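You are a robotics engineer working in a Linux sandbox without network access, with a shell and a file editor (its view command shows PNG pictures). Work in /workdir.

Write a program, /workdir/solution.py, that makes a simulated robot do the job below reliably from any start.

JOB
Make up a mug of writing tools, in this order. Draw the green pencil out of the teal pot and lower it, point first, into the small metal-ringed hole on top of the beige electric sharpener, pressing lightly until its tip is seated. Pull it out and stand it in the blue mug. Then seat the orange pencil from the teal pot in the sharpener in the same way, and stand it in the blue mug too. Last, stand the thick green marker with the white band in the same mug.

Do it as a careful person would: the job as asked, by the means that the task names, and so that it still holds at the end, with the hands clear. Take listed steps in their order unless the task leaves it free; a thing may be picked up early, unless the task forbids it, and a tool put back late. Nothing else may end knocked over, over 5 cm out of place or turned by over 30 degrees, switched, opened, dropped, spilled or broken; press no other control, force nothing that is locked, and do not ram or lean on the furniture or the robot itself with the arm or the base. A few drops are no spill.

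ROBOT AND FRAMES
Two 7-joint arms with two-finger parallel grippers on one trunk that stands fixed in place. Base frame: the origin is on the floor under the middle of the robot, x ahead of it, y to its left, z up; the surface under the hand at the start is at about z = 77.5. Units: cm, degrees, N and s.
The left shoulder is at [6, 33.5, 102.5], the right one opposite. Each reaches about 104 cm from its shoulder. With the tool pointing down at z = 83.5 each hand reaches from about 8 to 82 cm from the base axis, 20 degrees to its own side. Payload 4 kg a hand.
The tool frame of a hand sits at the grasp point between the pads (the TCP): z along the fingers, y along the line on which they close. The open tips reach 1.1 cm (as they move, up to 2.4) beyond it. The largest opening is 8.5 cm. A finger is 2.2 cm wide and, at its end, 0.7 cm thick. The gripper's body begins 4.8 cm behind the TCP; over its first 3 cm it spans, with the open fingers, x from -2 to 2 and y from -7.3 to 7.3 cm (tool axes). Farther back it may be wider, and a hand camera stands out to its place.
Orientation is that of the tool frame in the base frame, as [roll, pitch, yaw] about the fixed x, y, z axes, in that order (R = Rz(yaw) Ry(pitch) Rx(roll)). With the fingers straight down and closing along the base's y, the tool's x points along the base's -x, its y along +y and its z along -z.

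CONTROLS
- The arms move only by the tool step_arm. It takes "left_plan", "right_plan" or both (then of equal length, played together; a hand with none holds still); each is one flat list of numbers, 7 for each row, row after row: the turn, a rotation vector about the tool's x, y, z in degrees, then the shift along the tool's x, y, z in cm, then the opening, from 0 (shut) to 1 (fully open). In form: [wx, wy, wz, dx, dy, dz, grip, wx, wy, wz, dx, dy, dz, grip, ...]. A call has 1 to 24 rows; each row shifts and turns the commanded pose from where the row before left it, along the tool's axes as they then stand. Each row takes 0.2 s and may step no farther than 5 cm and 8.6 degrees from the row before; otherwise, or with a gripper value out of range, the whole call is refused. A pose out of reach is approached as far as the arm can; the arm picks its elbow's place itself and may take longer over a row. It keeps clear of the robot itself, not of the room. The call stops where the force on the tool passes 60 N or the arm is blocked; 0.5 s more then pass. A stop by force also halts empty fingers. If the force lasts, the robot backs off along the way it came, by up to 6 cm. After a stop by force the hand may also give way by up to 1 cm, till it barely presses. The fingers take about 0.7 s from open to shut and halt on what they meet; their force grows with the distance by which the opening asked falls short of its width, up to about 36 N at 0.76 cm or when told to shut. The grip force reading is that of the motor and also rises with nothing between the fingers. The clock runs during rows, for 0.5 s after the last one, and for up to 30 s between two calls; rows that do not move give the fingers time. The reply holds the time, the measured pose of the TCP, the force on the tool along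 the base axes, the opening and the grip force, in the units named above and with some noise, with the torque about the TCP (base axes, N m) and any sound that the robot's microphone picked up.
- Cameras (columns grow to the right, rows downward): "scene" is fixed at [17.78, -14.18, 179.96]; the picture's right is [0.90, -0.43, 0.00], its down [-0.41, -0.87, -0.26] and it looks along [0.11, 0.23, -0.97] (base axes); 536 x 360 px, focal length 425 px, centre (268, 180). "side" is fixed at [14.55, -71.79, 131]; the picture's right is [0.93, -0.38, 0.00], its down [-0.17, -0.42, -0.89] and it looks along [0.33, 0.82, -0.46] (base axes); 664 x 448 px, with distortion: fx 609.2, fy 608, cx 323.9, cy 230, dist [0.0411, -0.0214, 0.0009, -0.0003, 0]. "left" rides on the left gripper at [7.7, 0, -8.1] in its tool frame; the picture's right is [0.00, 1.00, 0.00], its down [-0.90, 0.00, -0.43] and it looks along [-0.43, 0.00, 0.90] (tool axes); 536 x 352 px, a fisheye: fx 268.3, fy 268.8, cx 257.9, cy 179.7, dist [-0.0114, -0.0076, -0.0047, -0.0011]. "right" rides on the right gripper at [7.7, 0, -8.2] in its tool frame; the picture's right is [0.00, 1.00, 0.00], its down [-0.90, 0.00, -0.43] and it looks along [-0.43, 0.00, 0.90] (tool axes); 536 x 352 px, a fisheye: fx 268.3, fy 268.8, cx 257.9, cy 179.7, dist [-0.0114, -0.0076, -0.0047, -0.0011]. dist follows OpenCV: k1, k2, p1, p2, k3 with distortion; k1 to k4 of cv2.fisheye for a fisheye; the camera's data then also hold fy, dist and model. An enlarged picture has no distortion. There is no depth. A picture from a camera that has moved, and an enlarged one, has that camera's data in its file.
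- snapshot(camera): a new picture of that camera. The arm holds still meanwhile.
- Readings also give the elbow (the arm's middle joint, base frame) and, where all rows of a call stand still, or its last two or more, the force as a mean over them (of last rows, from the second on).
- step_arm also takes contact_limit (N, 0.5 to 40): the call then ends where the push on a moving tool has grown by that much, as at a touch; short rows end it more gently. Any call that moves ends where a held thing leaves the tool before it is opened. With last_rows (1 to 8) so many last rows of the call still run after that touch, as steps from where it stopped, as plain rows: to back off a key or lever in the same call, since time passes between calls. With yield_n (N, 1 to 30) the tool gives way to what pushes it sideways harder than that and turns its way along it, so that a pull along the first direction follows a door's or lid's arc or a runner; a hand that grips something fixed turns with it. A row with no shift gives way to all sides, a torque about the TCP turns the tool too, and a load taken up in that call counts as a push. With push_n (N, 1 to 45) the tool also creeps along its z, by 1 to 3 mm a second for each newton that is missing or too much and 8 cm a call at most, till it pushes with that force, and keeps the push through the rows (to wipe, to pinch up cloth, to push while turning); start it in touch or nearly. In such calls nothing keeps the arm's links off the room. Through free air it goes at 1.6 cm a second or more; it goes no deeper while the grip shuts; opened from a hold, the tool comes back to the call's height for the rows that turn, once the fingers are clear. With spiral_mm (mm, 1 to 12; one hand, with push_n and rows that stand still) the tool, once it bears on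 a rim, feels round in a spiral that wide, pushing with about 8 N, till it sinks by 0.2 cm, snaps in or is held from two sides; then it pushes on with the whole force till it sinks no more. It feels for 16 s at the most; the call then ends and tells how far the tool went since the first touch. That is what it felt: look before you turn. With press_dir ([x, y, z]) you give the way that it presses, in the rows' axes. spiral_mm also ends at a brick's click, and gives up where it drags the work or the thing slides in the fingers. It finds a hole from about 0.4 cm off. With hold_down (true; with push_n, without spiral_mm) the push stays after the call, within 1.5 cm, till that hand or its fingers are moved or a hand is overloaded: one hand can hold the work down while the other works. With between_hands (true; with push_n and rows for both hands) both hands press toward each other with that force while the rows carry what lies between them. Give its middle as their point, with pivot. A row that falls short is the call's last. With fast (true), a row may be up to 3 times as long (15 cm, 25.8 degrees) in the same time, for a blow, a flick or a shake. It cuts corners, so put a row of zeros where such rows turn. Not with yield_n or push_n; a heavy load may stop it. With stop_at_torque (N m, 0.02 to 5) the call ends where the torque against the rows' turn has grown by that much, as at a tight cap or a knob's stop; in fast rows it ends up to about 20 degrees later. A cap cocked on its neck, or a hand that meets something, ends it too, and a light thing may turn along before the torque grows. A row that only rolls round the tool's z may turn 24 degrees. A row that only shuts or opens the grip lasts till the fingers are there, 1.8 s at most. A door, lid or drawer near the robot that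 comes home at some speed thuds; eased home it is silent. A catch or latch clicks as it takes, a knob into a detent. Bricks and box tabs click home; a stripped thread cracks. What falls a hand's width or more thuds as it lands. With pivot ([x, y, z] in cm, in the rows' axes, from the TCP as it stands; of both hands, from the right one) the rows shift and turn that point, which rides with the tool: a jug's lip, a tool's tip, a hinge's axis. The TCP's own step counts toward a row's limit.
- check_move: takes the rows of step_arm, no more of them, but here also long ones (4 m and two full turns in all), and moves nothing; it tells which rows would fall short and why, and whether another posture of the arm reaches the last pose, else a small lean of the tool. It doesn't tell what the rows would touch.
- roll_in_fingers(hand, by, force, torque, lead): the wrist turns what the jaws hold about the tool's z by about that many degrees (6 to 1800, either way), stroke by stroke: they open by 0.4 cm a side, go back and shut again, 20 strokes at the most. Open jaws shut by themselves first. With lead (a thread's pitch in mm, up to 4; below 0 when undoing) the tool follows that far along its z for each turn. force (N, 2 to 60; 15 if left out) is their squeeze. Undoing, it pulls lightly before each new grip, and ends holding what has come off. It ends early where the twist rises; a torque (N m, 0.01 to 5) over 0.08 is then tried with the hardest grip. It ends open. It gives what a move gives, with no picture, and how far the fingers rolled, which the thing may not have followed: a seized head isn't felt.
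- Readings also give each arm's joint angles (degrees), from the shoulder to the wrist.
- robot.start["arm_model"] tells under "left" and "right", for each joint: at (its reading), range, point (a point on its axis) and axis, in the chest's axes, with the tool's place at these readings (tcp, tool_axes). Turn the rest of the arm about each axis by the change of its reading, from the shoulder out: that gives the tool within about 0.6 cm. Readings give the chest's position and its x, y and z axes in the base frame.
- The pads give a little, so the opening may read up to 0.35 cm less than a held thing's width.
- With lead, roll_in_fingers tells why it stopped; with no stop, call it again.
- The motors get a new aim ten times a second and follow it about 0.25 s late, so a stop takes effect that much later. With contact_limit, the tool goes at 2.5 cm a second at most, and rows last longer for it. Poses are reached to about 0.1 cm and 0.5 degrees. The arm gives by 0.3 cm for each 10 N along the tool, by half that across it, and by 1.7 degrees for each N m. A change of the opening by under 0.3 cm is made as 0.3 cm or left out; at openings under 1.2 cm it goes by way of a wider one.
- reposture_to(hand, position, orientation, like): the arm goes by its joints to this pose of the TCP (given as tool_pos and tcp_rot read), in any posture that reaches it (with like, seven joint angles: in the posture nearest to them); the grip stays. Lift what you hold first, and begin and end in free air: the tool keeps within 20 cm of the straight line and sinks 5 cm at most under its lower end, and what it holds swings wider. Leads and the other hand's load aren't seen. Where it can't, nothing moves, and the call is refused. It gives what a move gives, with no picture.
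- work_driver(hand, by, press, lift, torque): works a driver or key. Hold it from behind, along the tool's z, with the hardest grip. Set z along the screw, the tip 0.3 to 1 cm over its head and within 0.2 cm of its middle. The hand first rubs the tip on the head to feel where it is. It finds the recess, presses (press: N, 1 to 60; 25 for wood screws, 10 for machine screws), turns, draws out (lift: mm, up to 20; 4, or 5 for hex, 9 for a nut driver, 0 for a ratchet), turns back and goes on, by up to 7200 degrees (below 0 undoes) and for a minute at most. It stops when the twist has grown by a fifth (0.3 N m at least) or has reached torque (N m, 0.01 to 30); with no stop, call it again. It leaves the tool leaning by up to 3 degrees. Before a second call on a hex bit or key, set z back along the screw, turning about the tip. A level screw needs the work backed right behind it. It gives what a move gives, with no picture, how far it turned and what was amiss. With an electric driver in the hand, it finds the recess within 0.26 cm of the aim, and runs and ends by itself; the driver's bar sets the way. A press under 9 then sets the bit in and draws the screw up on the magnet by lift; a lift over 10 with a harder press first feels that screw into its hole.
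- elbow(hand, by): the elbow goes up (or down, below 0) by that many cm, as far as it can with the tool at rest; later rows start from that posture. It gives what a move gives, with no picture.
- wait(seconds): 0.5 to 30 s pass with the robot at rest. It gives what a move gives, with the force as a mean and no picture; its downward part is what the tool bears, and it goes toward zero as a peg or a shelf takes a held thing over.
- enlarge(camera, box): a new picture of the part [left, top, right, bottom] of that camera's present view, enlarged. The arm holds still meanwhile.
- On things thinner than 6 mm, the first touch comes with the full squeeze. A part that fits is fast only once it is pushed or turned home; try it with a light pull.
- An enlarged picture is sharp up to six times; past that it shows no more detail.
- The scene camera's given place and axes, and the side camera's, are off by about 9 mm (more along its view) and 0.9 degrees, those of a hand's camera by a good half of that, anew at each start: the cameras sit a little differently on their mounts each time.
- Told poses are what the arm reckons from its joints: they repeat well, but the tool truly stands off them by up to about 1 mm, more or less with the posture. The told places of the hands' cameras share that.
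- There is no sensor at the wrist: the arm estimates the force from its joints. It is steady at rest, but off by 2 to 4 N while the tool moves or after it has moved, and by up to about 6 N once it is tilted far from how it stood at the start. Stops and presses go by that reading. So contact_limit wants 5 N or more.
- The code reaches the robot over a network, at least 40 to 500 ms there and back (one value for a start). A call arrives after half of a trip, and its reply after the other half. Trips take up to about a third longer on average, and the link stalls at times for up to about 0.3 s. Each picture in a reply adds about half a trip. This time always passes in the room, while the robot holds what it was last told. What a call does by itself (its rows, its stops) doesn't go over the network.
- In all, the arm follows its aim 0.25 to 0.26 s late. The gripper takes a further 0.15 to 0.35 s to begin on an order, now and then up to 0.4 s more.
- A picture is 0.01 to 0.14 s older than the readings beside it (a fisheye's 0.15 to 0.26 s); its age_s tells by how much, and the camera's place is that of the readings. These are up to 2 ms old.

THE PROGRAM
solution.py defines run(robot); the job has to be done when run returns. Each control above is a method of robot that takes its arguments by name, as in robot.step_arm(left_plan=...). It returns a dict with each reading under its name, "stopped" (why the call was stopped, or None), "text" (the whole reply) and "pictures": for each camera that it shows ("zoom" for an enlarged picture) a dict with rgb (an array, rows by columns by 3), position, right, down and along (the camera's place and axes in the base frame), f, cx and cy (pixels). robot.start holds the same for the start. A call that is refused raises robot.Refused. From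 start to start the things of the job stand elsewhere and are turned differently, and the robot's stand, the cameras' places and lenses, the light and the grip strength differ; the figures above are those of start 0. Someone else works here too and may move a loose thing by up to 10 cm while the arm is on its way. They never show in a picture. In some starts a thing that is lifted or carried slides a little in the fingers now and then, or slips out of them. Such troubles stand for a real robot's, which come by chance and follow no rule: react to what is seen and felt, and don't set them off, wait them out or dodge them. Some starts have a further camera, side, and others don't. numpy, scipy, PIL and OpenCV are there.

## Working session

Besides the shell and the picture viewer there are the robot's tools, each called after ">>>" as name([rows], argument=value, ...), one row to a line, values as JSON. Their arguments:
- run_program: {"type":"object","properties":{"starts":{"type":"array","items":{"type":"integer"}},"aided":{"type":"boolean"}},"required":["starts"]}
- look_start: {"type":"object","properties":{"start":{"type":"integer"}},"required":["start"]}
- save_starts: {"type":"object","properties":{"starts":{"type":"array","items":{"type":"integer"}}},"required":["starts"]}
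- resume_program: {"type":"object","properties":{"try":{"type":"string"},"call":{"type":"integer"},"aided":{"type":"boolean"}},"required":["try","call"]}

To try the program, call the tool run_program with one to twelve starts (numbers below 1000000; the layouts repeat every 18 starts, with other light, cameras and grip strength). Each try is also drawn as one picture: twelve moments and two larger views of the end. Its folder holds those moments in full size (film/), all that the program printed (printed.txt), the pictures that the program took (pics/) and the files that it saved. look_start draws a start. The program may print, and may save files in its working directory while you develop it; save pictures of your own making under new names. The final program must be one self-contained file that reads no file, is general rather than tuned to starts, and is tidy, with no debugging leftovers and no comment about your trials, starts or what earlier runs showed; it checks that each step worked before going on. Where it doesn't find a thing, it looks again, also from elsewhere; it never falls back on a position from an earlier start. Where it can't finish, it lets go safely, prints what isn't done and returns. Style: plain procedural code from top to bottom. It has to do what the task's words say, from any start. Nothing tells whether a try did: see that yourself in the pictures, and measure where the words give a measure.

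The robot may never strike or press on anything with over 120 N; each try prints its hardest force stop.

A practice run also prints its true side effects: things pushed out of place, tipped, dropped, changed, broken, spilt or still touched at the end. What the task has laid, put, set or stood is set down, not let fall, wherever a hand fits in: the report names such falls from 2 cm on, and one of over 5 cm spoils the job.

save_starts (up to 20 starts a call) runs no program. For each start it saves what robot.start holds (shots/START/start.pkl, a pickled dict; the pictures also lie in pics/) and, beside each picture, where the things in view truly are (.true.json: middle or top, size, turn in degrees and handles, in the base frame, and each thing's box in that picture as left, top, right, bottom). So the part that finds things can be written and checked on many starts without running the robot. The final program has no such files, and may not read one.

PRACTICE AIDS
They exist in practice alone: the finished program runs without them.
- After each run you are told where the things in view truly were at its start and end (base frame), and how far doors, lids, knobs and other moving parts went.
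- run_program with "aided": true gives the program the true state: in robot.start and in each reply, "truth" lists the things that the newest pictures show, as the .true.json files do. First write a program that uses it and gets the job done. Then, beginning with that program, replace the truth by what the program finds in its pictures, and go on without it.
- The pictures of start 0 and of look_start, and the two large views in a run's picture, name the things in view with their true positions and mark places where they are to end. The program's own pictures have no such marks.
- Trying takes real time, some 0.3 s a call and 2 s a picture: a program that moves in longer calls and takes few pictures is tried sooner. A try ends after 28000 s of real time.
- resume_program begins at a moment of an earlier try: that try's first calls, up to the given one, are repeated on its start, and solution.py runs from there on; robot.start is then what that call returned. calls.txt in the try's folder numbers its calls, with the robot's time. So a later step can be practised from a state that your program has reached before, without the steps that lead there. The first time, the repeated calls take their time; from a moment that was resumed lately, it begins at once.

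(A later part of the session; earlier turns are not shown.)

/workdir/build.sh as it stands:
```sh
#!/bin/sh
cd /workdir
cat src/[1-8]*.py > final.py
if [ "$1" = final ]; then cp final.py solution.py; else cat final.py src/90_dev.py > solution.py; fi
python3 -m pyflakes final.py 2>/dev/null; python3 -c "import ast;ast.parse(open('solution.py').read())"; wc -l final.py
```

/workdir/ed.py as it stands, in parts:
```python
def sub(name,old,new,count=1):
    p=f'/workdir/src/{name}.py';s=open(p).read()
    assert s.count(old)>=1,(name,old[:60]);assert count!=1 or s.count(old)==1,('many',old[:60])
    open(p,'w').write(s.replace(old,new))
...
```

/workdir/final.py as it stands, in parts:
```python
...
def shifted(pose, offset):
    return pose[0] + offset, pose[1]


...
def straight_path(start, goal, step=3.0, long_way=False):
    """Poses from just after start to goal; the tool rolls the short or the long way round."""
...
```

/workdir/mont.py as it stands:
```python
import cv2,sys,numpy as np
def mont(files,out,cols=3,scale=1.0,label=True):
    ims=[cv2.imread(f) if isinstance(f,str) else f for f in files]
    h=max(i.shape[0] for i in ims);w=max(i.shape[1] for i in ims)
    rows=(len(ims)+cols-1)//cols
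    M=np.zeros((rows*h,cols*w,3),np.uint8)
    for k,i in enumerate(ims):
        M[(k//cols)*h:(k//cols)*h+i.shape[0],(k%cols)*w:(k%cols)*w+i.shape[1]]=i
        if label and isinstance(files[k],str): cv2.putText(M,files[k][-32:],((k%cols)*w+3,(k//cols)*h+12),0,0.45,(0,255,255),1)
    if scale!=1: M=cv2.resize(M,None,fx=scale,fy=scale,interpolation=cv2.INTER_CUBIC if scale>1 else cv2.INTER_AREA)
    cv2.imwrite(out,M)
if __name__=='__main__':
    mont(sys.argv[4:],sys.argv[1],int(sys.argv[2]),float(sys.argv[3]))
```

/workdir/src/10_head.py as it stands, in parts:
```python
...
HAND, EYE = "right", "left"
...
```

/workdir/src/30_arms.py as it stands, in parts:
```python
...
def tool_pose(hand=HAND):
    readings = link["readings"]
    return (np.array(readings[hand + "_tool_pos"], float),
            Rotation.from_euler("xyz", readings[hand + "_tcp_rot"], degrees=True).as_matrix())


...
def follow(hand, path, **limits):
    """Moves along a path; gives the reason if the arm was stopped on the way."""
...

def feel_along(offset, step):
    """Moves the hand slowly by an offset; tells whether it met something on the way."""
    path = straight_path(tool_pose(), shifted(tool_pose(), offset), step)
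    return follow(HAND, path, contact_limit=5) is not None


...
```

```bash
cd /workdir && cat src/60_steps.py src/90_dev.py; cat ed.py rep.py sv.py dv.py
```

```text
# ---------------------------------------------------------------- picking up

def held_rod():
    return in_room(held["rod"], tool_pose())


def gripping(thing):
    return -0.4 < link["readings"][HAND + "_width"] - 2 * thing["radius"] < 0.3


def check_grip():
    if held and not gripping(held["thing"]):
        raise Setback(f"the {held['thing']['name']} left the fingers")


def seen_aside(thing, rod, stretch):
    """How far beside the given rod the hand's camera sees the thing; infinite if it does not."""
    view = look(HAND, [rod[0] + along * rod[1] for along in stretch], 2.5)
    trace = trace_rod(thing, view, rod, stretch, (1.0, 1.0))
    if not trace:
        return np.inf, view, None
    return max(np.linalg.norm(np.cross(point - rod[0], rod[1])) for point in trace), view, trace


def grip_is_unchanged():
    """Whether the hand's camera sees the held thing where it is believed to be."""
    thing, rod = held["thing"], held_rod()
    aside, _, trace = seen_aside(thing, rod, (-2.0, 7.0))
    check_grip()
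    return aside < 0.5 and abs((trace[0] - rod[0]) @ rod[1] - thing["paint"][0][0]) < 1.0


def close_on(thing, rod, stretch):
    """Shuts the fingers and makes sure that the right thing is between them."""
    opening = arms[HAND]["opening"]
    set_opening(0.0)
    tip, up = (v * [1, 0, 1] for v in in_tool(rod, tool_pose()))
    grip = (tip, unit(up))
    if seen_aside(thing, in_room(grip, tool_pose()), stretch)[0] > 0.9 or not gripping(thing):
        set_opening(opening)
        move_to(shifted(tool_pose(), 3.0 * UP - 4.0 * tool_pose()[1][:, 2]), 1.0)
        raise Setback(f"the fingers missed the {thing['name']}")
    held.update(thing=thing, rod=grip)


def draw_out(thing, rod):
    """Takes a standing pencil by its upper end and draws it out along its own line."""
    tip, up = rod
    top = tip + thing["length"] * up
    others = [pencil for pencil in standing_pencils() if apart(pencil[1], top) > 0.8]
    plans = []
    for turn, opening in itertools.product(range(10, 141, 10), (3.6, 2.4)):
        axes = turn_onto(UP, up) @ pointing(arm_azimuth(top) + turn, STANDING_SLANT)
        grasp = (tip + STANDING_GRIP * up, axes)
        plan = [shifted(grasp, 3.0 * up - 5.0 * axes[:, 2]), grasp, shifted(grasp, 12.0 * up)]
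        balls = swept(hand_balls(opening), plan[:1] + path_through(plan, 1.5))
        gap = min(gap_to_pencils(balls, others), gap_to_furniture(balls), 1.2)
        plans.append((gap + 0.2 * opening - 0.003 * abs(turn - 55), opening, plan))
    plans.sort(key=lambda entry: -entry[0])
    set_opening(plans[0][1])
    _, grasp, lifted = travel(HAND, [plan for _, opening, plan in plans if opening == plans[0][1]])

    aside, view, _ = seen_aside(thing, rod, (10.0, thing["length"]))
    eraser = top - 0.3 * up
    misses = [np.linalg.norm(np.cross(sight_line(view, pixel), eraser - view["position"]))
              for pixel in eraser_pixels(view, eraser)]
    if aside > 0.5 or min(misses, default=np.inf) > 0.5:
        raise Setback(f"the {thing['name']} is not where it was")
    move_to(grasp, 0.5, contact_limit=6)
    close_on(thing, rod, (9.0, 13.5))
    world["pencils"] = {name: [(foot, end) for foot, end in pencils if apart(world[name] + end, top) > 0.8]
                        for name, pencils in world["pencils"].items()}
    move_to(lifted, 1.5)


def lying_grasp(rod):
    """The pose that takes a lying rod from behind its upper end, with the camera on top."""
    axes = pointing(azimuth_of(-rod[1]), LYING_SLANT) * [-1, -1, 1]
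    return at_height(rod[0] + LYING_GRIP * rod[1], DESK + LYING_TCP_HEIGHT), axes


def take_lying(thing, rod):
    """Picks a rod up from the desk; the marker may be taken from either end."""
    opening = 2 * thing["radius"] + 2.6
    middle = rod[0] + rod[1] * thing["length"] / 2
    plans = []
    for up in (rod[1], -rod[1]) if thing is MARKER else (rod[1],):
        grasp = lying_grasp((middle - up * thing["length"] / 2, up))
        plan = [shifted(grasp, 6.0 * UP), grasp, shifted(grasp, 1.5 * (up + UP))]
        balls = swept(hand_balls(opening), plan)
        gap = min(gap_to_pencils(balls, standing_pencils()), gap_to_furniture(balls), 2.0)
        plans.append((gap + 0.5 * (up @ rod[1]), plan))
    set_opening(opening)
    plan = travel(HAND, [plan for score, plan in sorted(plans, key=lambda entry: -entry[0]) if score > -0.5])

    found = find_lying(thing, look(HAND, [rod[0], rod[0] + thing["length"] * rod[1]], 3.0), middle, 2.0)
    if not found or apart(found[0], middle) > 1.0 or abs(found[1] @ rod[1]) < 0.99:
        raise Setback(f"the {thing['name']} is not where it was")
    up = -np.sign(found[1] @ plan[1][1][:, 2]) * found[1]
    rod = (found[0] - up * thing["length"] / 2, up)
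    move_to(shifted(lying_grasp(rod), 1.0 * UP), 0.5, contact_limit=6)
    if feel_along(-1.0 * UP, 0.2):
        move_to(shifted(tool_pose(), 0.2 * UP))
    close_on(thing, rod, (1.0, 7.0))
    move_to(shifted(tool_pose(), 1.5 * (up + UP)), 0.7)


# ---------------------------------------------------------------- the sharpener

def measure_at_ring():
    """Measures the held rod and the ring together, with both hands' cameras."""
    thing, guess = held["thing"], held_rod()
    points = [world["ring"], guess[0], guess[0] + 10.0 * guess[1]]
    views = [look(hand, points, 3.0) for hand in (HAND, EYE)]
    check_grip()
    rings = [find_ring(view, world["ring"], 3.0) for view in views]
    if not all(rings):
        search_for_ring(world["ring"])
        raise Setback("the sharpener's ring was not in view")
    world["ring"] = rings[0][0]
    views[1] = dict(views[1], position=views[1]["position"] + rings[0][0] - rings[1][0])
    for slack in ((0.6, 0.6), (4.0, 1.5)):
        traces = [(view, trace_rod(thing, view, guess, (-2.5, 10.5), slack)) for view in views]
        if all(trace and apart(*trace) > 5.0 for _, trace in traces):
            line = line_from_traces(traces, guess)
            first_paint = along_line(line, views[1], traces[1][1][0])
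            held["rod"] = in_tool((line[0] + (first_paint - thing["paint"][0][0]) * line[1], line[1]), tool_pose())
            return
    raise Setback(f"the {thing['name']} could not be measured in the fingers")


def go_to_sharpener():
    """Holds the rod upright over the ring, with the other camera watching from the side; gives the azimuth."""
    ring = world["ring"]
    azimuths = [arm_azimuth(ring) + turn for turn in (35, 45, 25, 55)]
    plans = [[holding_pose(held["rod"], (ring + height * UP - back * heading(azimuth), UP), azimuth)
              for height, back in ((5.0, 2.5), (-SEAT_DEPTH, 0.0))] for azimuth in azimuths]
    plan = travel(HAND, plans)
    azimuth = next(azimuth for azimuth, other in zip(azimuths, plans) if other is plan)
    travel(EYE, [[aiming_pose(EYE, ring + 5.0 * UP, azimuth - across, 35.0, 33.0)] for across in (88, 80, 96)])
    measure_at_ring()
    return azimuth


def line_up(azimuth):
    """Brings the tip to just over the middle of the hole."""
    move_to(holding_pose(held["rod"], (world["ring"] + 1.5 * UP, UP), azimuth), 1.0, contact_limit=6)
    for _ in range(3):
        measure_at_ring()
        goal = at_height(world["ring"], SHARPENER_TOP + 0.7)
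        if apart(held_rod()[0][:2], goal[:2]) < 0.06 and held_rod()[0][2] < goal[2] + 0.3:
            return
        if angle_between(held_rod()[1], UP) > 0.8:
            move_to(holding_pose(held["rod"], (goal, UP), azimuth), 0.3)
        for _ in range(4):
            miss = goal - held_rod()[0]
            if np.linalg.norm(miss[:2]) < 0.03 and abs(miss[2]) < 0.2:
                break
            move_to(shifted(tool_pose(), miss), 0.3)


def press_home():
    """Lowers the pencil into the hole and presses lightly; tells whether it met its seat."""
    if feel_along(-1.5 * UP, 0.1) or feel_along((SHARPENER_TOP - SEAT_DEPTH + 0.8 - held_rod()[0][2]) * UP, 0.3):
        return False
    unloaded = upward_force()
    for _ in range(12):
        follow(HAND, straight_path(tool_pose(), shifted(tool_pose(), -0.2 * UP), 0.08))
        if upward_force() - unloaded > SEAT_FORCE:
            return upward_force(1.5) - unloaded > SEAT_FORCE / 2
    return False


def seat_in_sharpener():
    azimuth = go_to_sharpener()
    for _ in range(6):
        line_up(azimuth)
        pressed = press_home()
        lowest, before = tool_pose(), held["rod"]
        move_to(shifted(lowest, (SHARPENER_TOP + 2.0 - held_rod()[0][2]) * UP), 0.8)
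        measure_at_ring()
        depth = SHARPENER_TOP - max(in_room(rod, lowest)[0][2] for rod in (before, held["rod"]))
        if pressed and depth > SEAT_DEPTH - 0.6:
            return
    raise Setback(f"the {held['thing']['name']} did not go home in the sharpener")


# ---------------------------------------------------------------- standing things in a cup

def standing_plans(thing, grip, cup, kept_free=None):
    """Ways to stand a rod in a cup, best first, and the room that the best one needs.

    A plan's poses are: high up, just over the rim, down on the floor, and drawn back.
    """
    centre, depth = world[cup["name"]], cup["rim"] - cup["floor"]
    off_centre = cup["bore"] - thing["radius"] - 0.3 - depth * np.tan(np.radians(LEAN_IN_CUP))
    hand, load = hand_balls(2 * thing["radius"] + 1.6), rod_balls(thing, grip)
    pencils, plans = standing_pencils(), []
    for turn, side in itertools.product([*range(10, 141, 13), -25, -40, -55], range(-180, 180, 18)):
        azimuth = arm_azimuth(centre) + turn
        lean = azimuth + 180 + side
        rod = (at_height(centre, cup["floor"]) + off_centre * heading(lean), leaning(lean, LEAN_IN_CUP))
        down = holding_pose(grip, rod, azimuth)
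        over, away = shifted(down, (depth + 2.5) * UP), shifted(down, 7.0 * rod[1] - 3.0 * down[1][:, 2])
        highs = [shifted(over, (world["travel_height"] - cup["rim"] - 2.0) * UP - back * heading(azimuth))
                 for back in (0.0, 8.0)]
        high = next((pose for pose in highs if within_arms_length(HAND, [pose, over, down, away])), None)
        if high is None:
            continue
        plan = [high, over, down, away]
        path = [(a[0] + share * (b[0] - a[0]), down[1]) for a, b in zip(plan, plan[1:])
                for share in np.linspace(0.2, 1, 5)]
        hands, loads = swept(hand, path), swept(load, path[:10])
        gaps = [gap_to_pencils(hands, pencils), gap_to_furniture(hands) + 0.5, 2 * gap_to_pencils(loads, pencils) + 1]
        if kept_free is not None:
            gaps.append(gap_to_pencils(kept_free, [(rod[0], rod[0] + thing["length"] * rod[1])]) + 0.5)
        score = np.minimum(gaps, 2.5).sum() + 2 * min(*gaps, 2.5) - 0.004 * (abs(turn - 50) + abs(side))
        plans.append((score - (turn < 0), plan, np.vstack([hands, loads])))
    if not plans:
        raise Setback(f"the {cup['name']} is out of reach")
    plans.sort(key=lambda entry: -entry[0])
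    return [plan for _, plan, _ in plans], plans[0][2]


def room_for_marker():
    lying = (np.array([0.0, 0.0, DESK + MARKER["radius"]]), heading(0.0))
    return standing_plans(MARKER, in_tool(lying, lying_grasp(lying)), MUG)[1]


def cup_shift(cup):
    """How far the cup is seen from where it was; a cup that has gone is looked for."""
    centre = world[cup["name"]]
    found = find_cup(cup, look(HAND, centre, 8.0), centre, 3.0)
    if not found or apart(found[0], centre) > 1.5:
        return None
    world[cup["name"]] = found[0]
    return found[0] - centre


def stand_in(cup):
    """Lowers the held rod to the cup's floor, leaning against the rim, and lets go."""
    thing = held["thing"]
    kept_free = room_for_marker() if cup is MUG and thing is not MARKER else None
    _, over, down, away = travel(HAND, standing_plans(thing, held["rod"], cup, kept_free)[0])
    if not grip_is_unchanged():
        go_to_sharpener()
        park(EYE)
        raise Setback(f"the {thing['name']} slid in the fingers")
    move_to(over, 1.5, contact_limit=8)
    shift = cup_shift(cup)
    if shift is None:
        search_for_cup(cup, world[cup["name"]])
        raise Setback(f"the {cup['name']} is not where it was")
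    over, down, away = (shifted(pose, shift) for pose in (over, down, away))
    move_to(over, 1.0)
    if not feel_along(down[0] + 1.0 * UP - tool_pose()[0], 0.5):
        feel_along(down[0] - 0.1 * UP - tool_pose()[0], 0.15)
    check_grip()
    if held_rod()[0][2] > cup["floor"] + 1.2 or cup_shift(cup) is None:
        move_to(over, 1.0)
        raise Setback(f"the {thing['name']} did not get down into the {cup['name']}")
    held.clear()
    set_opening(2 * thing["radius"] + 1.6)
    move_to(away, 1.0)


# ---------------------------------------------------------------- the job

def begin(robot):
    start = robot.start
    link.update(robot=robot, readings=dict(start))
    world.update(pencils={}, travel_height=TRAVEL_HEIGHT)
    held.clear()
    for hand in (HAND, EYE):
        (place, axes), picture, model = tool_pose(hand), start["pictures"][hand], start["arm_model"][hand]
        joints = np.array(model["point"])
        camera = dict(picture, position=axes.T @ (picture["position"] - place),
                      **{axis: axes.T @ picture[axis] for axis in ("right", "down", "along")})
        plain, desk = with_colours(picture, (0.0, 0.0)), level_grid(at_height(place, DESK), 12.0, 0.5)
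        arms[hand] = {
            "opening": FULL_OPENING, "camera": camera, "mount_error": np.zeros(6),
            "desk_colour": [np.nanmedian(sample(picture, plain[name], desk)) for name in ("redness", "blueness")],
            "shoulder": start["chest position"] + joints[1] @ np.array(start["chest axes"]),
            "length": apart(joints[1], joints[3]) + apart(joints[3], joints[5]),
            "hand_length": apart(joints[5], model["tcp"]),
        }


def survey():
    park(EYE)
    search_for_cup(POT, tool_pose()[0])
    calibrate_camera()
    search_for_ring(np.array([BACK_ROW_X + 8.0, 0.0, DESK]))
    search_for_cup(MUG, world["pot"] + 25.0 * heading(90.0))


def bring_to_mug(thing, seated):
    """Works on one thing till it is seen standing in the mug; tells whether that came about."""
    cups, near = ([] if thing is MARKER else [POT]), world["pot"]
    for _ in range(12):
        try:
            if not held:
                cup, rod = locate(thing, cups, near)
                if cup is MUG and thing["name"] in seated:
                    return True
                if cup is None:
                    take_lying(thing, rod)
                else:
                    draw_out(thing, rod)
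            if thing["name"] not in seated:
                seat_in_sharpener()
                seated.add(thing["name"])
            park(EYE)
            stand_in(MUG)
            cups, near = [MUG], world["mug"]
        except Setback as setback:
            print(f"{thing['name']}: {setback}")
            if held and not gripping(thing):
                cups, near = [POT, MUG], held_rod()[0]
                held.clear()
    return False


def run(robot):
    begin(robot)
    to_do, seated = [GREEN_PENCIL, ORANGE_PENCIL, MARKER], {MARKER["name"]}
    try:
        survey()
        while to_do and bring_to_mug(to_do[0], seated):
            to_do.pop(0)
        park(HAND)
    except Setback as setback:
        print(setback)
    print("Not done: " + ", ".join(thing["name"] for thing in to_do) if to_do else "All three stand in the mug.")


import time, functools, pickle, traceback
np.set_printoptions(precision=2, suppress=True, linewidth=200)
_log = open("dev.txt", "w"); _views = []; _depth = [0]; _calls = [0]
def _p(*a): print("  " * _depth[0], *a, file=_log, flush=True)
def _short(x):
    if isinstance(x, dict): return x.get("name", "view")
    if isinstance(x, (list, tuple)): return "[" + " ".join(_short(y) for y in x[:4]) + "]" if len(x) < 6 else f"<{len(x)}>"
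    if isinstance(x, np.ndarray): return str(x) if x.size < 7 else "M"
    if isinstance(x, float): return f"{x:.2f}"
    return "fn" if callable(x) else str(x)
def _wrap(name, deep=True):
    f = globals()[name]
    @functools.wraps(f)
    def g(*a, **k):
        if deep: _p(name, *map(_short, a)); _depth[0] += 1
        try:
            r = f(*a, **k)
        except Exception as e:
            _p("!!", name, repr(e)); raise
        finally:
            if deep: _depth[0] -= 1
        if r is not None or not deep: _p("->", name, _short(r))
        if name == "measure_at_ring": _p("   grip", held["rod"][0], np.degrees(held["rod"][1]), "tip-ring", held_rod()[0] - world["ring"], "ring", world["ring"])
        if name == "inspect": _p("   pencils", world[a[0]["name"]], [np.round(t, 1) for _, t in world["pencils"][a[0]["name"]]])
        return r
    globals()[name] = g
for _n in ("search_for_cup search_for_ring calibrate_camera inspect locate draw_out take_lying measure_at_ring go_to_sharpener "
           "line_up press_home seat_in_sharpener stand_in bring_to_mug close_on").split(): _wrap(_n)
for _n in "find_cup find_ring find_lying fit_mount find_standing marker_stands_in upward_force grip_is_unchanged seen_aside cup_shift".split(): _wrap(_n, False)
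_look, _follow, _reach, _run = look, follow, in_reach, run
def look(hand, points, margin):
    v = _look(hand, points, margin)
    _views.append((hand, {k: x for k, x in v.items() if k not in ("redness", "blueness")}, arms[hand]["desk_colour"], tool_pose(), dict(held), {k: x for k, x in world.items()}))
    _p("look", len(_views) - 1, hand); return v
def follow(hand, path, **k):
    s = _follow(hand, path, **k); r = link["readings"]; P, Q = tool_pose(hand)
    extra = [l for l in r["text"].split("\n") if "heard" in l]
    _p("mv", hand[0], len(path), P, f"az{azimuth_of(Q[:, 2]):.0f} t{angle_between(Q[:, 2], -UP):.0f}", np.round(r[hand + "_joint angles"]).astype(int), "w", r[hand + "_width"], "t", r["clock"], s or "", *extra)
    return s
_command = command
def command(name, **k):
    r = _command(name, **k)
    if name in ("elbow", "reposture_to"): _p("##", name, np.round(r["right_joint angles"]).astype(int), r["right_elbow"], r["right_tool_pos"], "t", r["clock"], r["stopped"])
    return r
def in_reach(hand, path):
    ok = _reach(hand, path)
    if not ok: _p("unreachable", hand, path[-1][0])
    return ok
def run(robot):
    try: _run(robot)
    except Exception: _p(traceback.format_exc()); raise
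    finally: pickle.dump(_views, open("views.pkl", "wb"))
def sub(name,old,new,count=1):
    p=f'/workdir/src/{name}.py';s=open(p).read()
    assert s.count(old)>=1,(name,old[:60]);assert count!=1 or s.count(old)==1,('many',old[:60])
    open(p,'w').write(s.replace(old,new))
def between(name,a,b,new):
    p=f'/workdir/src/{name}.py';s=open(p).read()
    i=s.index(a);j=s.index(b,i) if b else len(s)
    open(p,'w').write(s[:i]+new+s[j:])
import sys,glob,re
for d in sorted(glob.glob(f'/workdir/runs/{sys.argv[1]}*')):
    L=open(d+'/dev.txt').read().split('\n')
    print('==',d.split('/')[-1],'looks',sum(' look ' in l for l in L),'unreach',sum('unreachable' in l for l in L),'measures',sum('-> press_home' in l for l in L),'|',open(d+'/printed.txt').read().strip().replace('\n',' / ')[:600])
    for i,l in enumerate(L):
        if ('!!' in l and '!!' not in L[i-1]) or 'heard' in l or 'Traceback' in l or ('stopped' in l and 'changed by as much' not in l) or 'press_home False' in l or 'find_standing None' in l or 'stands_in False' in l: print('  ',i+1,l.strip()[:230])
import pickle,sys,cv2,numpy as np
from mont import mont
V=pickle.load(open(f'/workdir/runs/{sys.argv[1]}/views.pkl','rb'))
idx=[]
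for a in sys.argv[4:]:
    idx+=list(range(int(a.split('-')[0]),min(len(V)-1,int(a.split('-')[-1]))+1))
ims=[]
for i in idx:
    im=V[i][1]['rgb'][:,:,::-1].copy();cv2.putText(im,f'{i} {V[i][0]}',(3,26),0,0.9,(0,255,255),2);ims.append(im)
mont(ims,'v/a.png',int(sys.argv[2]),float(sys.argv[3]))
import pickle,time,sys
from mont import mont
exec(open('/workdir/final.py').read())
np.set_printoptions(precision=2,suppress=True,linewidth=170)
def views(run):
    V=pickle.load(open(f'/workdir/runs/{run}/views.pkl','rb'))
    return [dict(with_colours(v,dc),hand=h,pose=p,held=hd,world=w) for h,v,dc,p,hd,w in V]
def overlay(v,colour):
    im=v['rgb'][:,:,::-1].copy();m=colour_mask(v,colour);return np.hstack([im,cv2.cvtColor((m*255).astype(np.uint8),cv2.COLOR_GRAY2BGR)])
```

```bash
cd /workdir && ls runs && grep -n -B12 -A6 "did not get down" runs/007_start1014/dev.txt | cut -c1-260 | head -60; grep -n -B12 -A3 "did not get down" runs/007_start4042/dev.txt | cut -c1-260 | head -60
```

```text
002_start0
003_start0
004_start1
004_start13
004_start2
004_start4
004_start5
004_start6
004_start7
004_start9
005_start5
006_start13
006_start15
006_start2
006_start3
006_start6
006_start9
007_start1014
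007_start2029
007_start3026
007_start4042
311-   stand_in mug
312-     mv r 29 [ 44.6   28.95 110.76] az122 t51 [  40   56    6   28  -56   90 -108] w 1.6 t 418.4 
313-     look 57 right
314-     -> seen_aside [0.13 view [[41.99 31.12 98.79] [ 42.89  30.93 104.61]]]
315-     -> grip_is_unchanged True
316-     mv r 9 [ 40.92  36.27 101.52] az122 t51 [  47   61    5   33  -56   78 -104] w 1.6 t 426.1 
317-     look 58 right
318-     -> find_cup [[37.16 38.75 87.  ] 0.79]
319-     -> cup_shift [-0.02  0.23  0.  ]
320-     mv r 1 [ 40.97  36.51 101.51] az122 t51 [  47   61    6   31  -55   79 -106] w 1.6 t 429.1 
321-     mv r 21 [40.9  36.48 97.43] az122 t51 [  47   62    5   37  -56   74 -100] w 1.6 t 432.1 stopped in row 10 (right hand): the force on the tool changed by as much as was asked; the commanded pose now lies on the row's line, as far along as the tool got
322-     mv r 5 [ 40.91  36.47 101.59] az122 t51 [  47   61    5   32  -55   78 -105] w 1.6 t 433.9 
323:     !! stand_in Setback('the marker did not get down into the mug')
324-   mv l 1 [ 42.    65.96 118.49] az-22 t0 [-57  29 -33  46  16 108 163] w 8.52 t 435.4 
325-   stand_in mug
326-     mv r 9 [ 44.49  29.21 110.58] az122 t51 [  44   56   23   27  -70   94 -107] w 1.6 t 439.3 
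327-     look 59 right
328-     -> seen_aside [0.58 view [[41.75 31.29 98.62] [ 43.19  31.38 104.37]]]
329-     -> grip_is_unchanged False
306-   stand_in mug
307-     mv r 29 [ 39.46  29.92 110.48] az126 t51 [  41   52   -5   36  -46   86 -107] w 1.6 t 338.3 
308-     look 55 right
309-     -> seen_aside [0.12 view [[36.53 31.68 98.41] [ 37.6   31.64 104.31]]]
310-     -> grip_is_unchanged True
311-     mv r 8 [ 35.79  36.88 101.63] az126 t50 [  47   58   -6   39  -46   74 -104] w 1.6 t 345.0 
312-     look 56 right
313-     -> find_cup [[31.74 38.95 87.  ] 0.80]
314-     -> cup_shift [-0.14  0.16  0.  ]
315-     mv r 1 [ 35.56  37.01 101.55] az126 t51 [  47   58   -6   39  -46   74 -104] w 1.6 t 347.1 
316-     mv r 21 [35.53 37.   98.68] az126 t51 [  47   59   -6   42  -46   71 -100] w 1.6 t 349.2 stopped in row 8 (right hand): the force on the tool changed by as much as was asked; the commanded pose now lies on the row's line, as far along as the tool got
317-     mv r 3 [ 35.68  37.   101.56] az126 t51 [  47   58   -6   39  -46   74 -104] w 1.6 t 350.4 
318:     !! stand_in Setback('the marker did not get down into the mug')
319-   mv l 1 [ 41.98  66.   118.49] az76 t0 [-57  30 -34  46  17 108 162] w 8.52 t 351.4 
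320-   stand_in mug
321-     mv r 9 [ 39.51  30.05 110.72] az126 t50 [  41   52   -6   34  -45   86 -108] w 1.6 t 354.0 
```

```bash
cd /workdir && tail -30 runs/007_start4042/calls.txt | cut -c1-300; ls runs/007_start4042 runs/007_start4042/film
```

```text
280 351.4 s step_arm
281 351.6 s check_move
282 354.0 s step_arm
283 355.1 s wait
284 355.2 s enlarge
285 360.8 s step_arm
286 361.9 s wait
287 362.0 s enlarge
288 362.9 s step_arm
289 367.7 s step_arm
290 369.9 s step_arm
291 371.0 s wait
292 371.1 s enlarge
293 372.8 s step_arm
294 375.9 s step_arm
295 376.0 s check_move
296 378.0 s step_arm
297 379.8 s step_arm
298 380.9 s wait
299 381.0 s enlarge
300 381.2 s check_move
301 382.5 s step_arm
302 383.6 s wait
303 383.7 s enlarge
304 383.9 s check_move
305 385.6 s step_arm
306 386.7 s wait
307 386.9 s enlarge
308 387.1 s check_move
309 391.9 s step_arm
runs/007_start4042:
calls.txt
dev.txt
film
film.png
pics
printed.txt
solution.py
views.pkl

runs/007_start4042/film:
00_0s.png
01_27s.png
02_46s.png
03_71s.png
04_94s.png
05_119s.png
06_143s.png
07_184s.png
08_218s.png
09_271s.png
10_320s.png
11_392s.png
```

```bash
cd /workdir && python3 sv.py 007_start1014 3 0.8 57-59 && cp v/a.png v/b.png && python3 sv.py 007_start4042 3 0.8 55-58 && sed -n 326,350p runs/007_start1014/dev.txt | cut -c1-200;  sed -n 320,335p runs/007_start4042/dev.txt | cut -c1-200
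```

```text
     mv r 9 [ 44.49  29.21 110.58] az122 t51 [  44   56   23   27  -70   94 -107] w 1.6 t 439.3 
     look 59 right
     -> seen_aside [0.58 view [[41.75 31.29 98.62] [ 43.19  31.38 104.37]]]
     -> grip_is_unchanged False
     go_to_sharpener
       mv r 18 [ 68.    -6.74 104.95] az61 t45 [ 30  36  39  80 -71  64 -91] w 1.6 t 446.1 
       mv l 22 [ 54.4    5.32 106.53] az-28 t35 [ -6  18 -49  98  32  38 151] w 8.52 t 451.8 
       measure_at_ring
         look 60 right
         look 61 left
         -> find_ring [[70.   -2.95 87.6 ] 0.76]
         -> find_ring [[68.62 -1.97 87.6 ] 0.79]
          grip [ 7.17 -0.13 10.15] [-40.46   0.86 -40.56] tip-ring [-0.9  -1.93  5.1 ] ring [70.   -2.95 87.6 ]
     -> go_to_sharpener 60.52
     mv l 22 [ 41.85  65.99 118.43] az-96 t0 [-57  30 -33  45  16 109 163] w 8.52 t 461.5 
     !! stand_in Setback('the marker slid in the fingers')
   mv l 1 [ 41.99  66.02 118.46] az-130 t0 [-57  30 -32  45  16 109 163] w 8.52 t 462.9 
   stand_in mug
     ## elbow [ 17  32  15  79 -57  54 -96] [27.89, -26.99, 137.9] [67.96, -6.65, 104.98] t 465.1 None
     mv r 18 [ 44.1   28.21 110.22] az121 t53 [  38   52   -2   37  -51   84 -103] w 1.6 t 470.0 
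     look 62 right
     -> seen_aside [0.04 view [[41.41 31.02 98.21] [ 42.31  30.58 104.12]]]
     -> grip_is_unchanged True
     mv r 9 [ 40.72  35.47 101.28] az121 t52 [  44   59   -2   39  -51   74 -100] w 1.6 t 477.7 
     look 63 right
   stand_in mug
     mv r 9 [ 39.51  30.05 110.72] az126 t50 [  41   52   -6   34  -45   86 -108] w 1.6 t 354.0 
     look 57 right
     -> seen_aside [0.15 view [[36.57 31.7  98.63] [ 37.65  31.72 104.54]]]
     -> grip_is_unchanged True
     mv r 9 [ 35.64  37.15 101.6 ] az126 t51 [  47   58   -7   39  -45   74 -104] w 1.6 t 360.8 
     look 58 right
     -> find_cup [[31.71 38.99 87.  ] 0.80]
     -> cup_shift [-0.02  0.05  0.  ]
     mv r 1 [ 35.55  37.02 101.63] az126 t51 [  47   58   -7   39  -45   73 -104] w 1.6 t 362.9 
     mv r 21 [35.45 37.01 91.32] az126 t51 [ 46  63  -9  48 -47  64 -94] w 1.6 t 367.7 
     mv r 8 [35.55 37.09 90.2 ] az126 t51 [ 46  64  -9  48 -47  63 -93] w 1.6 t 369.9 
     look 59 right
     -> find_cup [[31.76 39.15 87.  ] 0.70]
     -> cup_shift [0.05 0.16 0.  ]
     mv r 2 [35.53 37.07 90.2 ] az126 t51 [ 46  64  -9  48 -47  63 -93] w 3.08 t 372.8 
```

View /workdir/v/b.png

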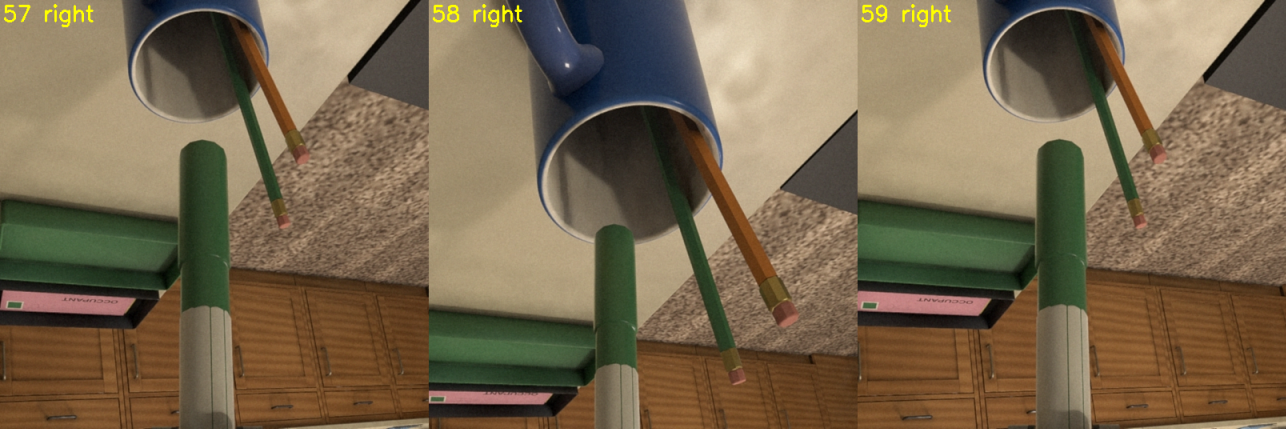

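View /workdir/v/a.png

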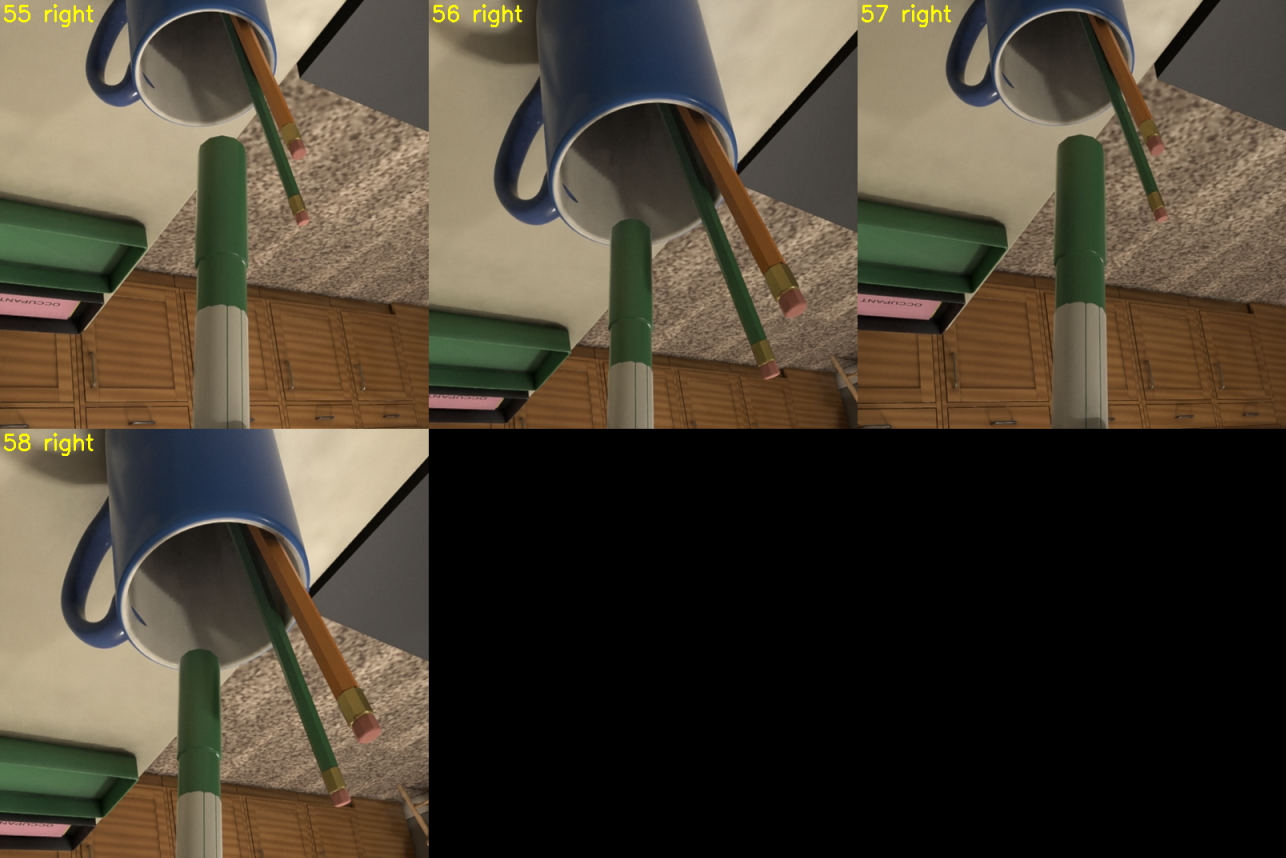

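```bash
cd /workdir && python3 - <<'E'
from ed import *
sub('30_arms','''def feel_along(offset, step):
    """Moves the hand slowly by an offset; tells whether it met something on the way."""
    path = straight_path(tool_pose(), shifted(tool_pose(), offset), step)
    return follow(HAND, path, contact_limit=5) is not None''','''def feel_along(offset, step, force=5.0):
    """Moves the hand slowly by an offset; tells whether it met something on the way."""
    path = straight_path(tool_pose(), shifted(tool_pose(), offset), step)
    return follow(HAND, path, contact_limit=force) is not None''')
sub('60_steps','tool_pose()[0], 0.5):\n        feel_along(down','tool_pose()[0], 0.5, 8.0):\n        feel_along(down')
E
./build.sh; python3 -c "
print([(s,s%18) for s in (5012,5015,5016,5018,5020,5021)])"
```

```text
1116 final.py
[(5012, 8), (5015, 11), (5016, 12), (5018, 14), (5020, 16), (5021, 17)]
```

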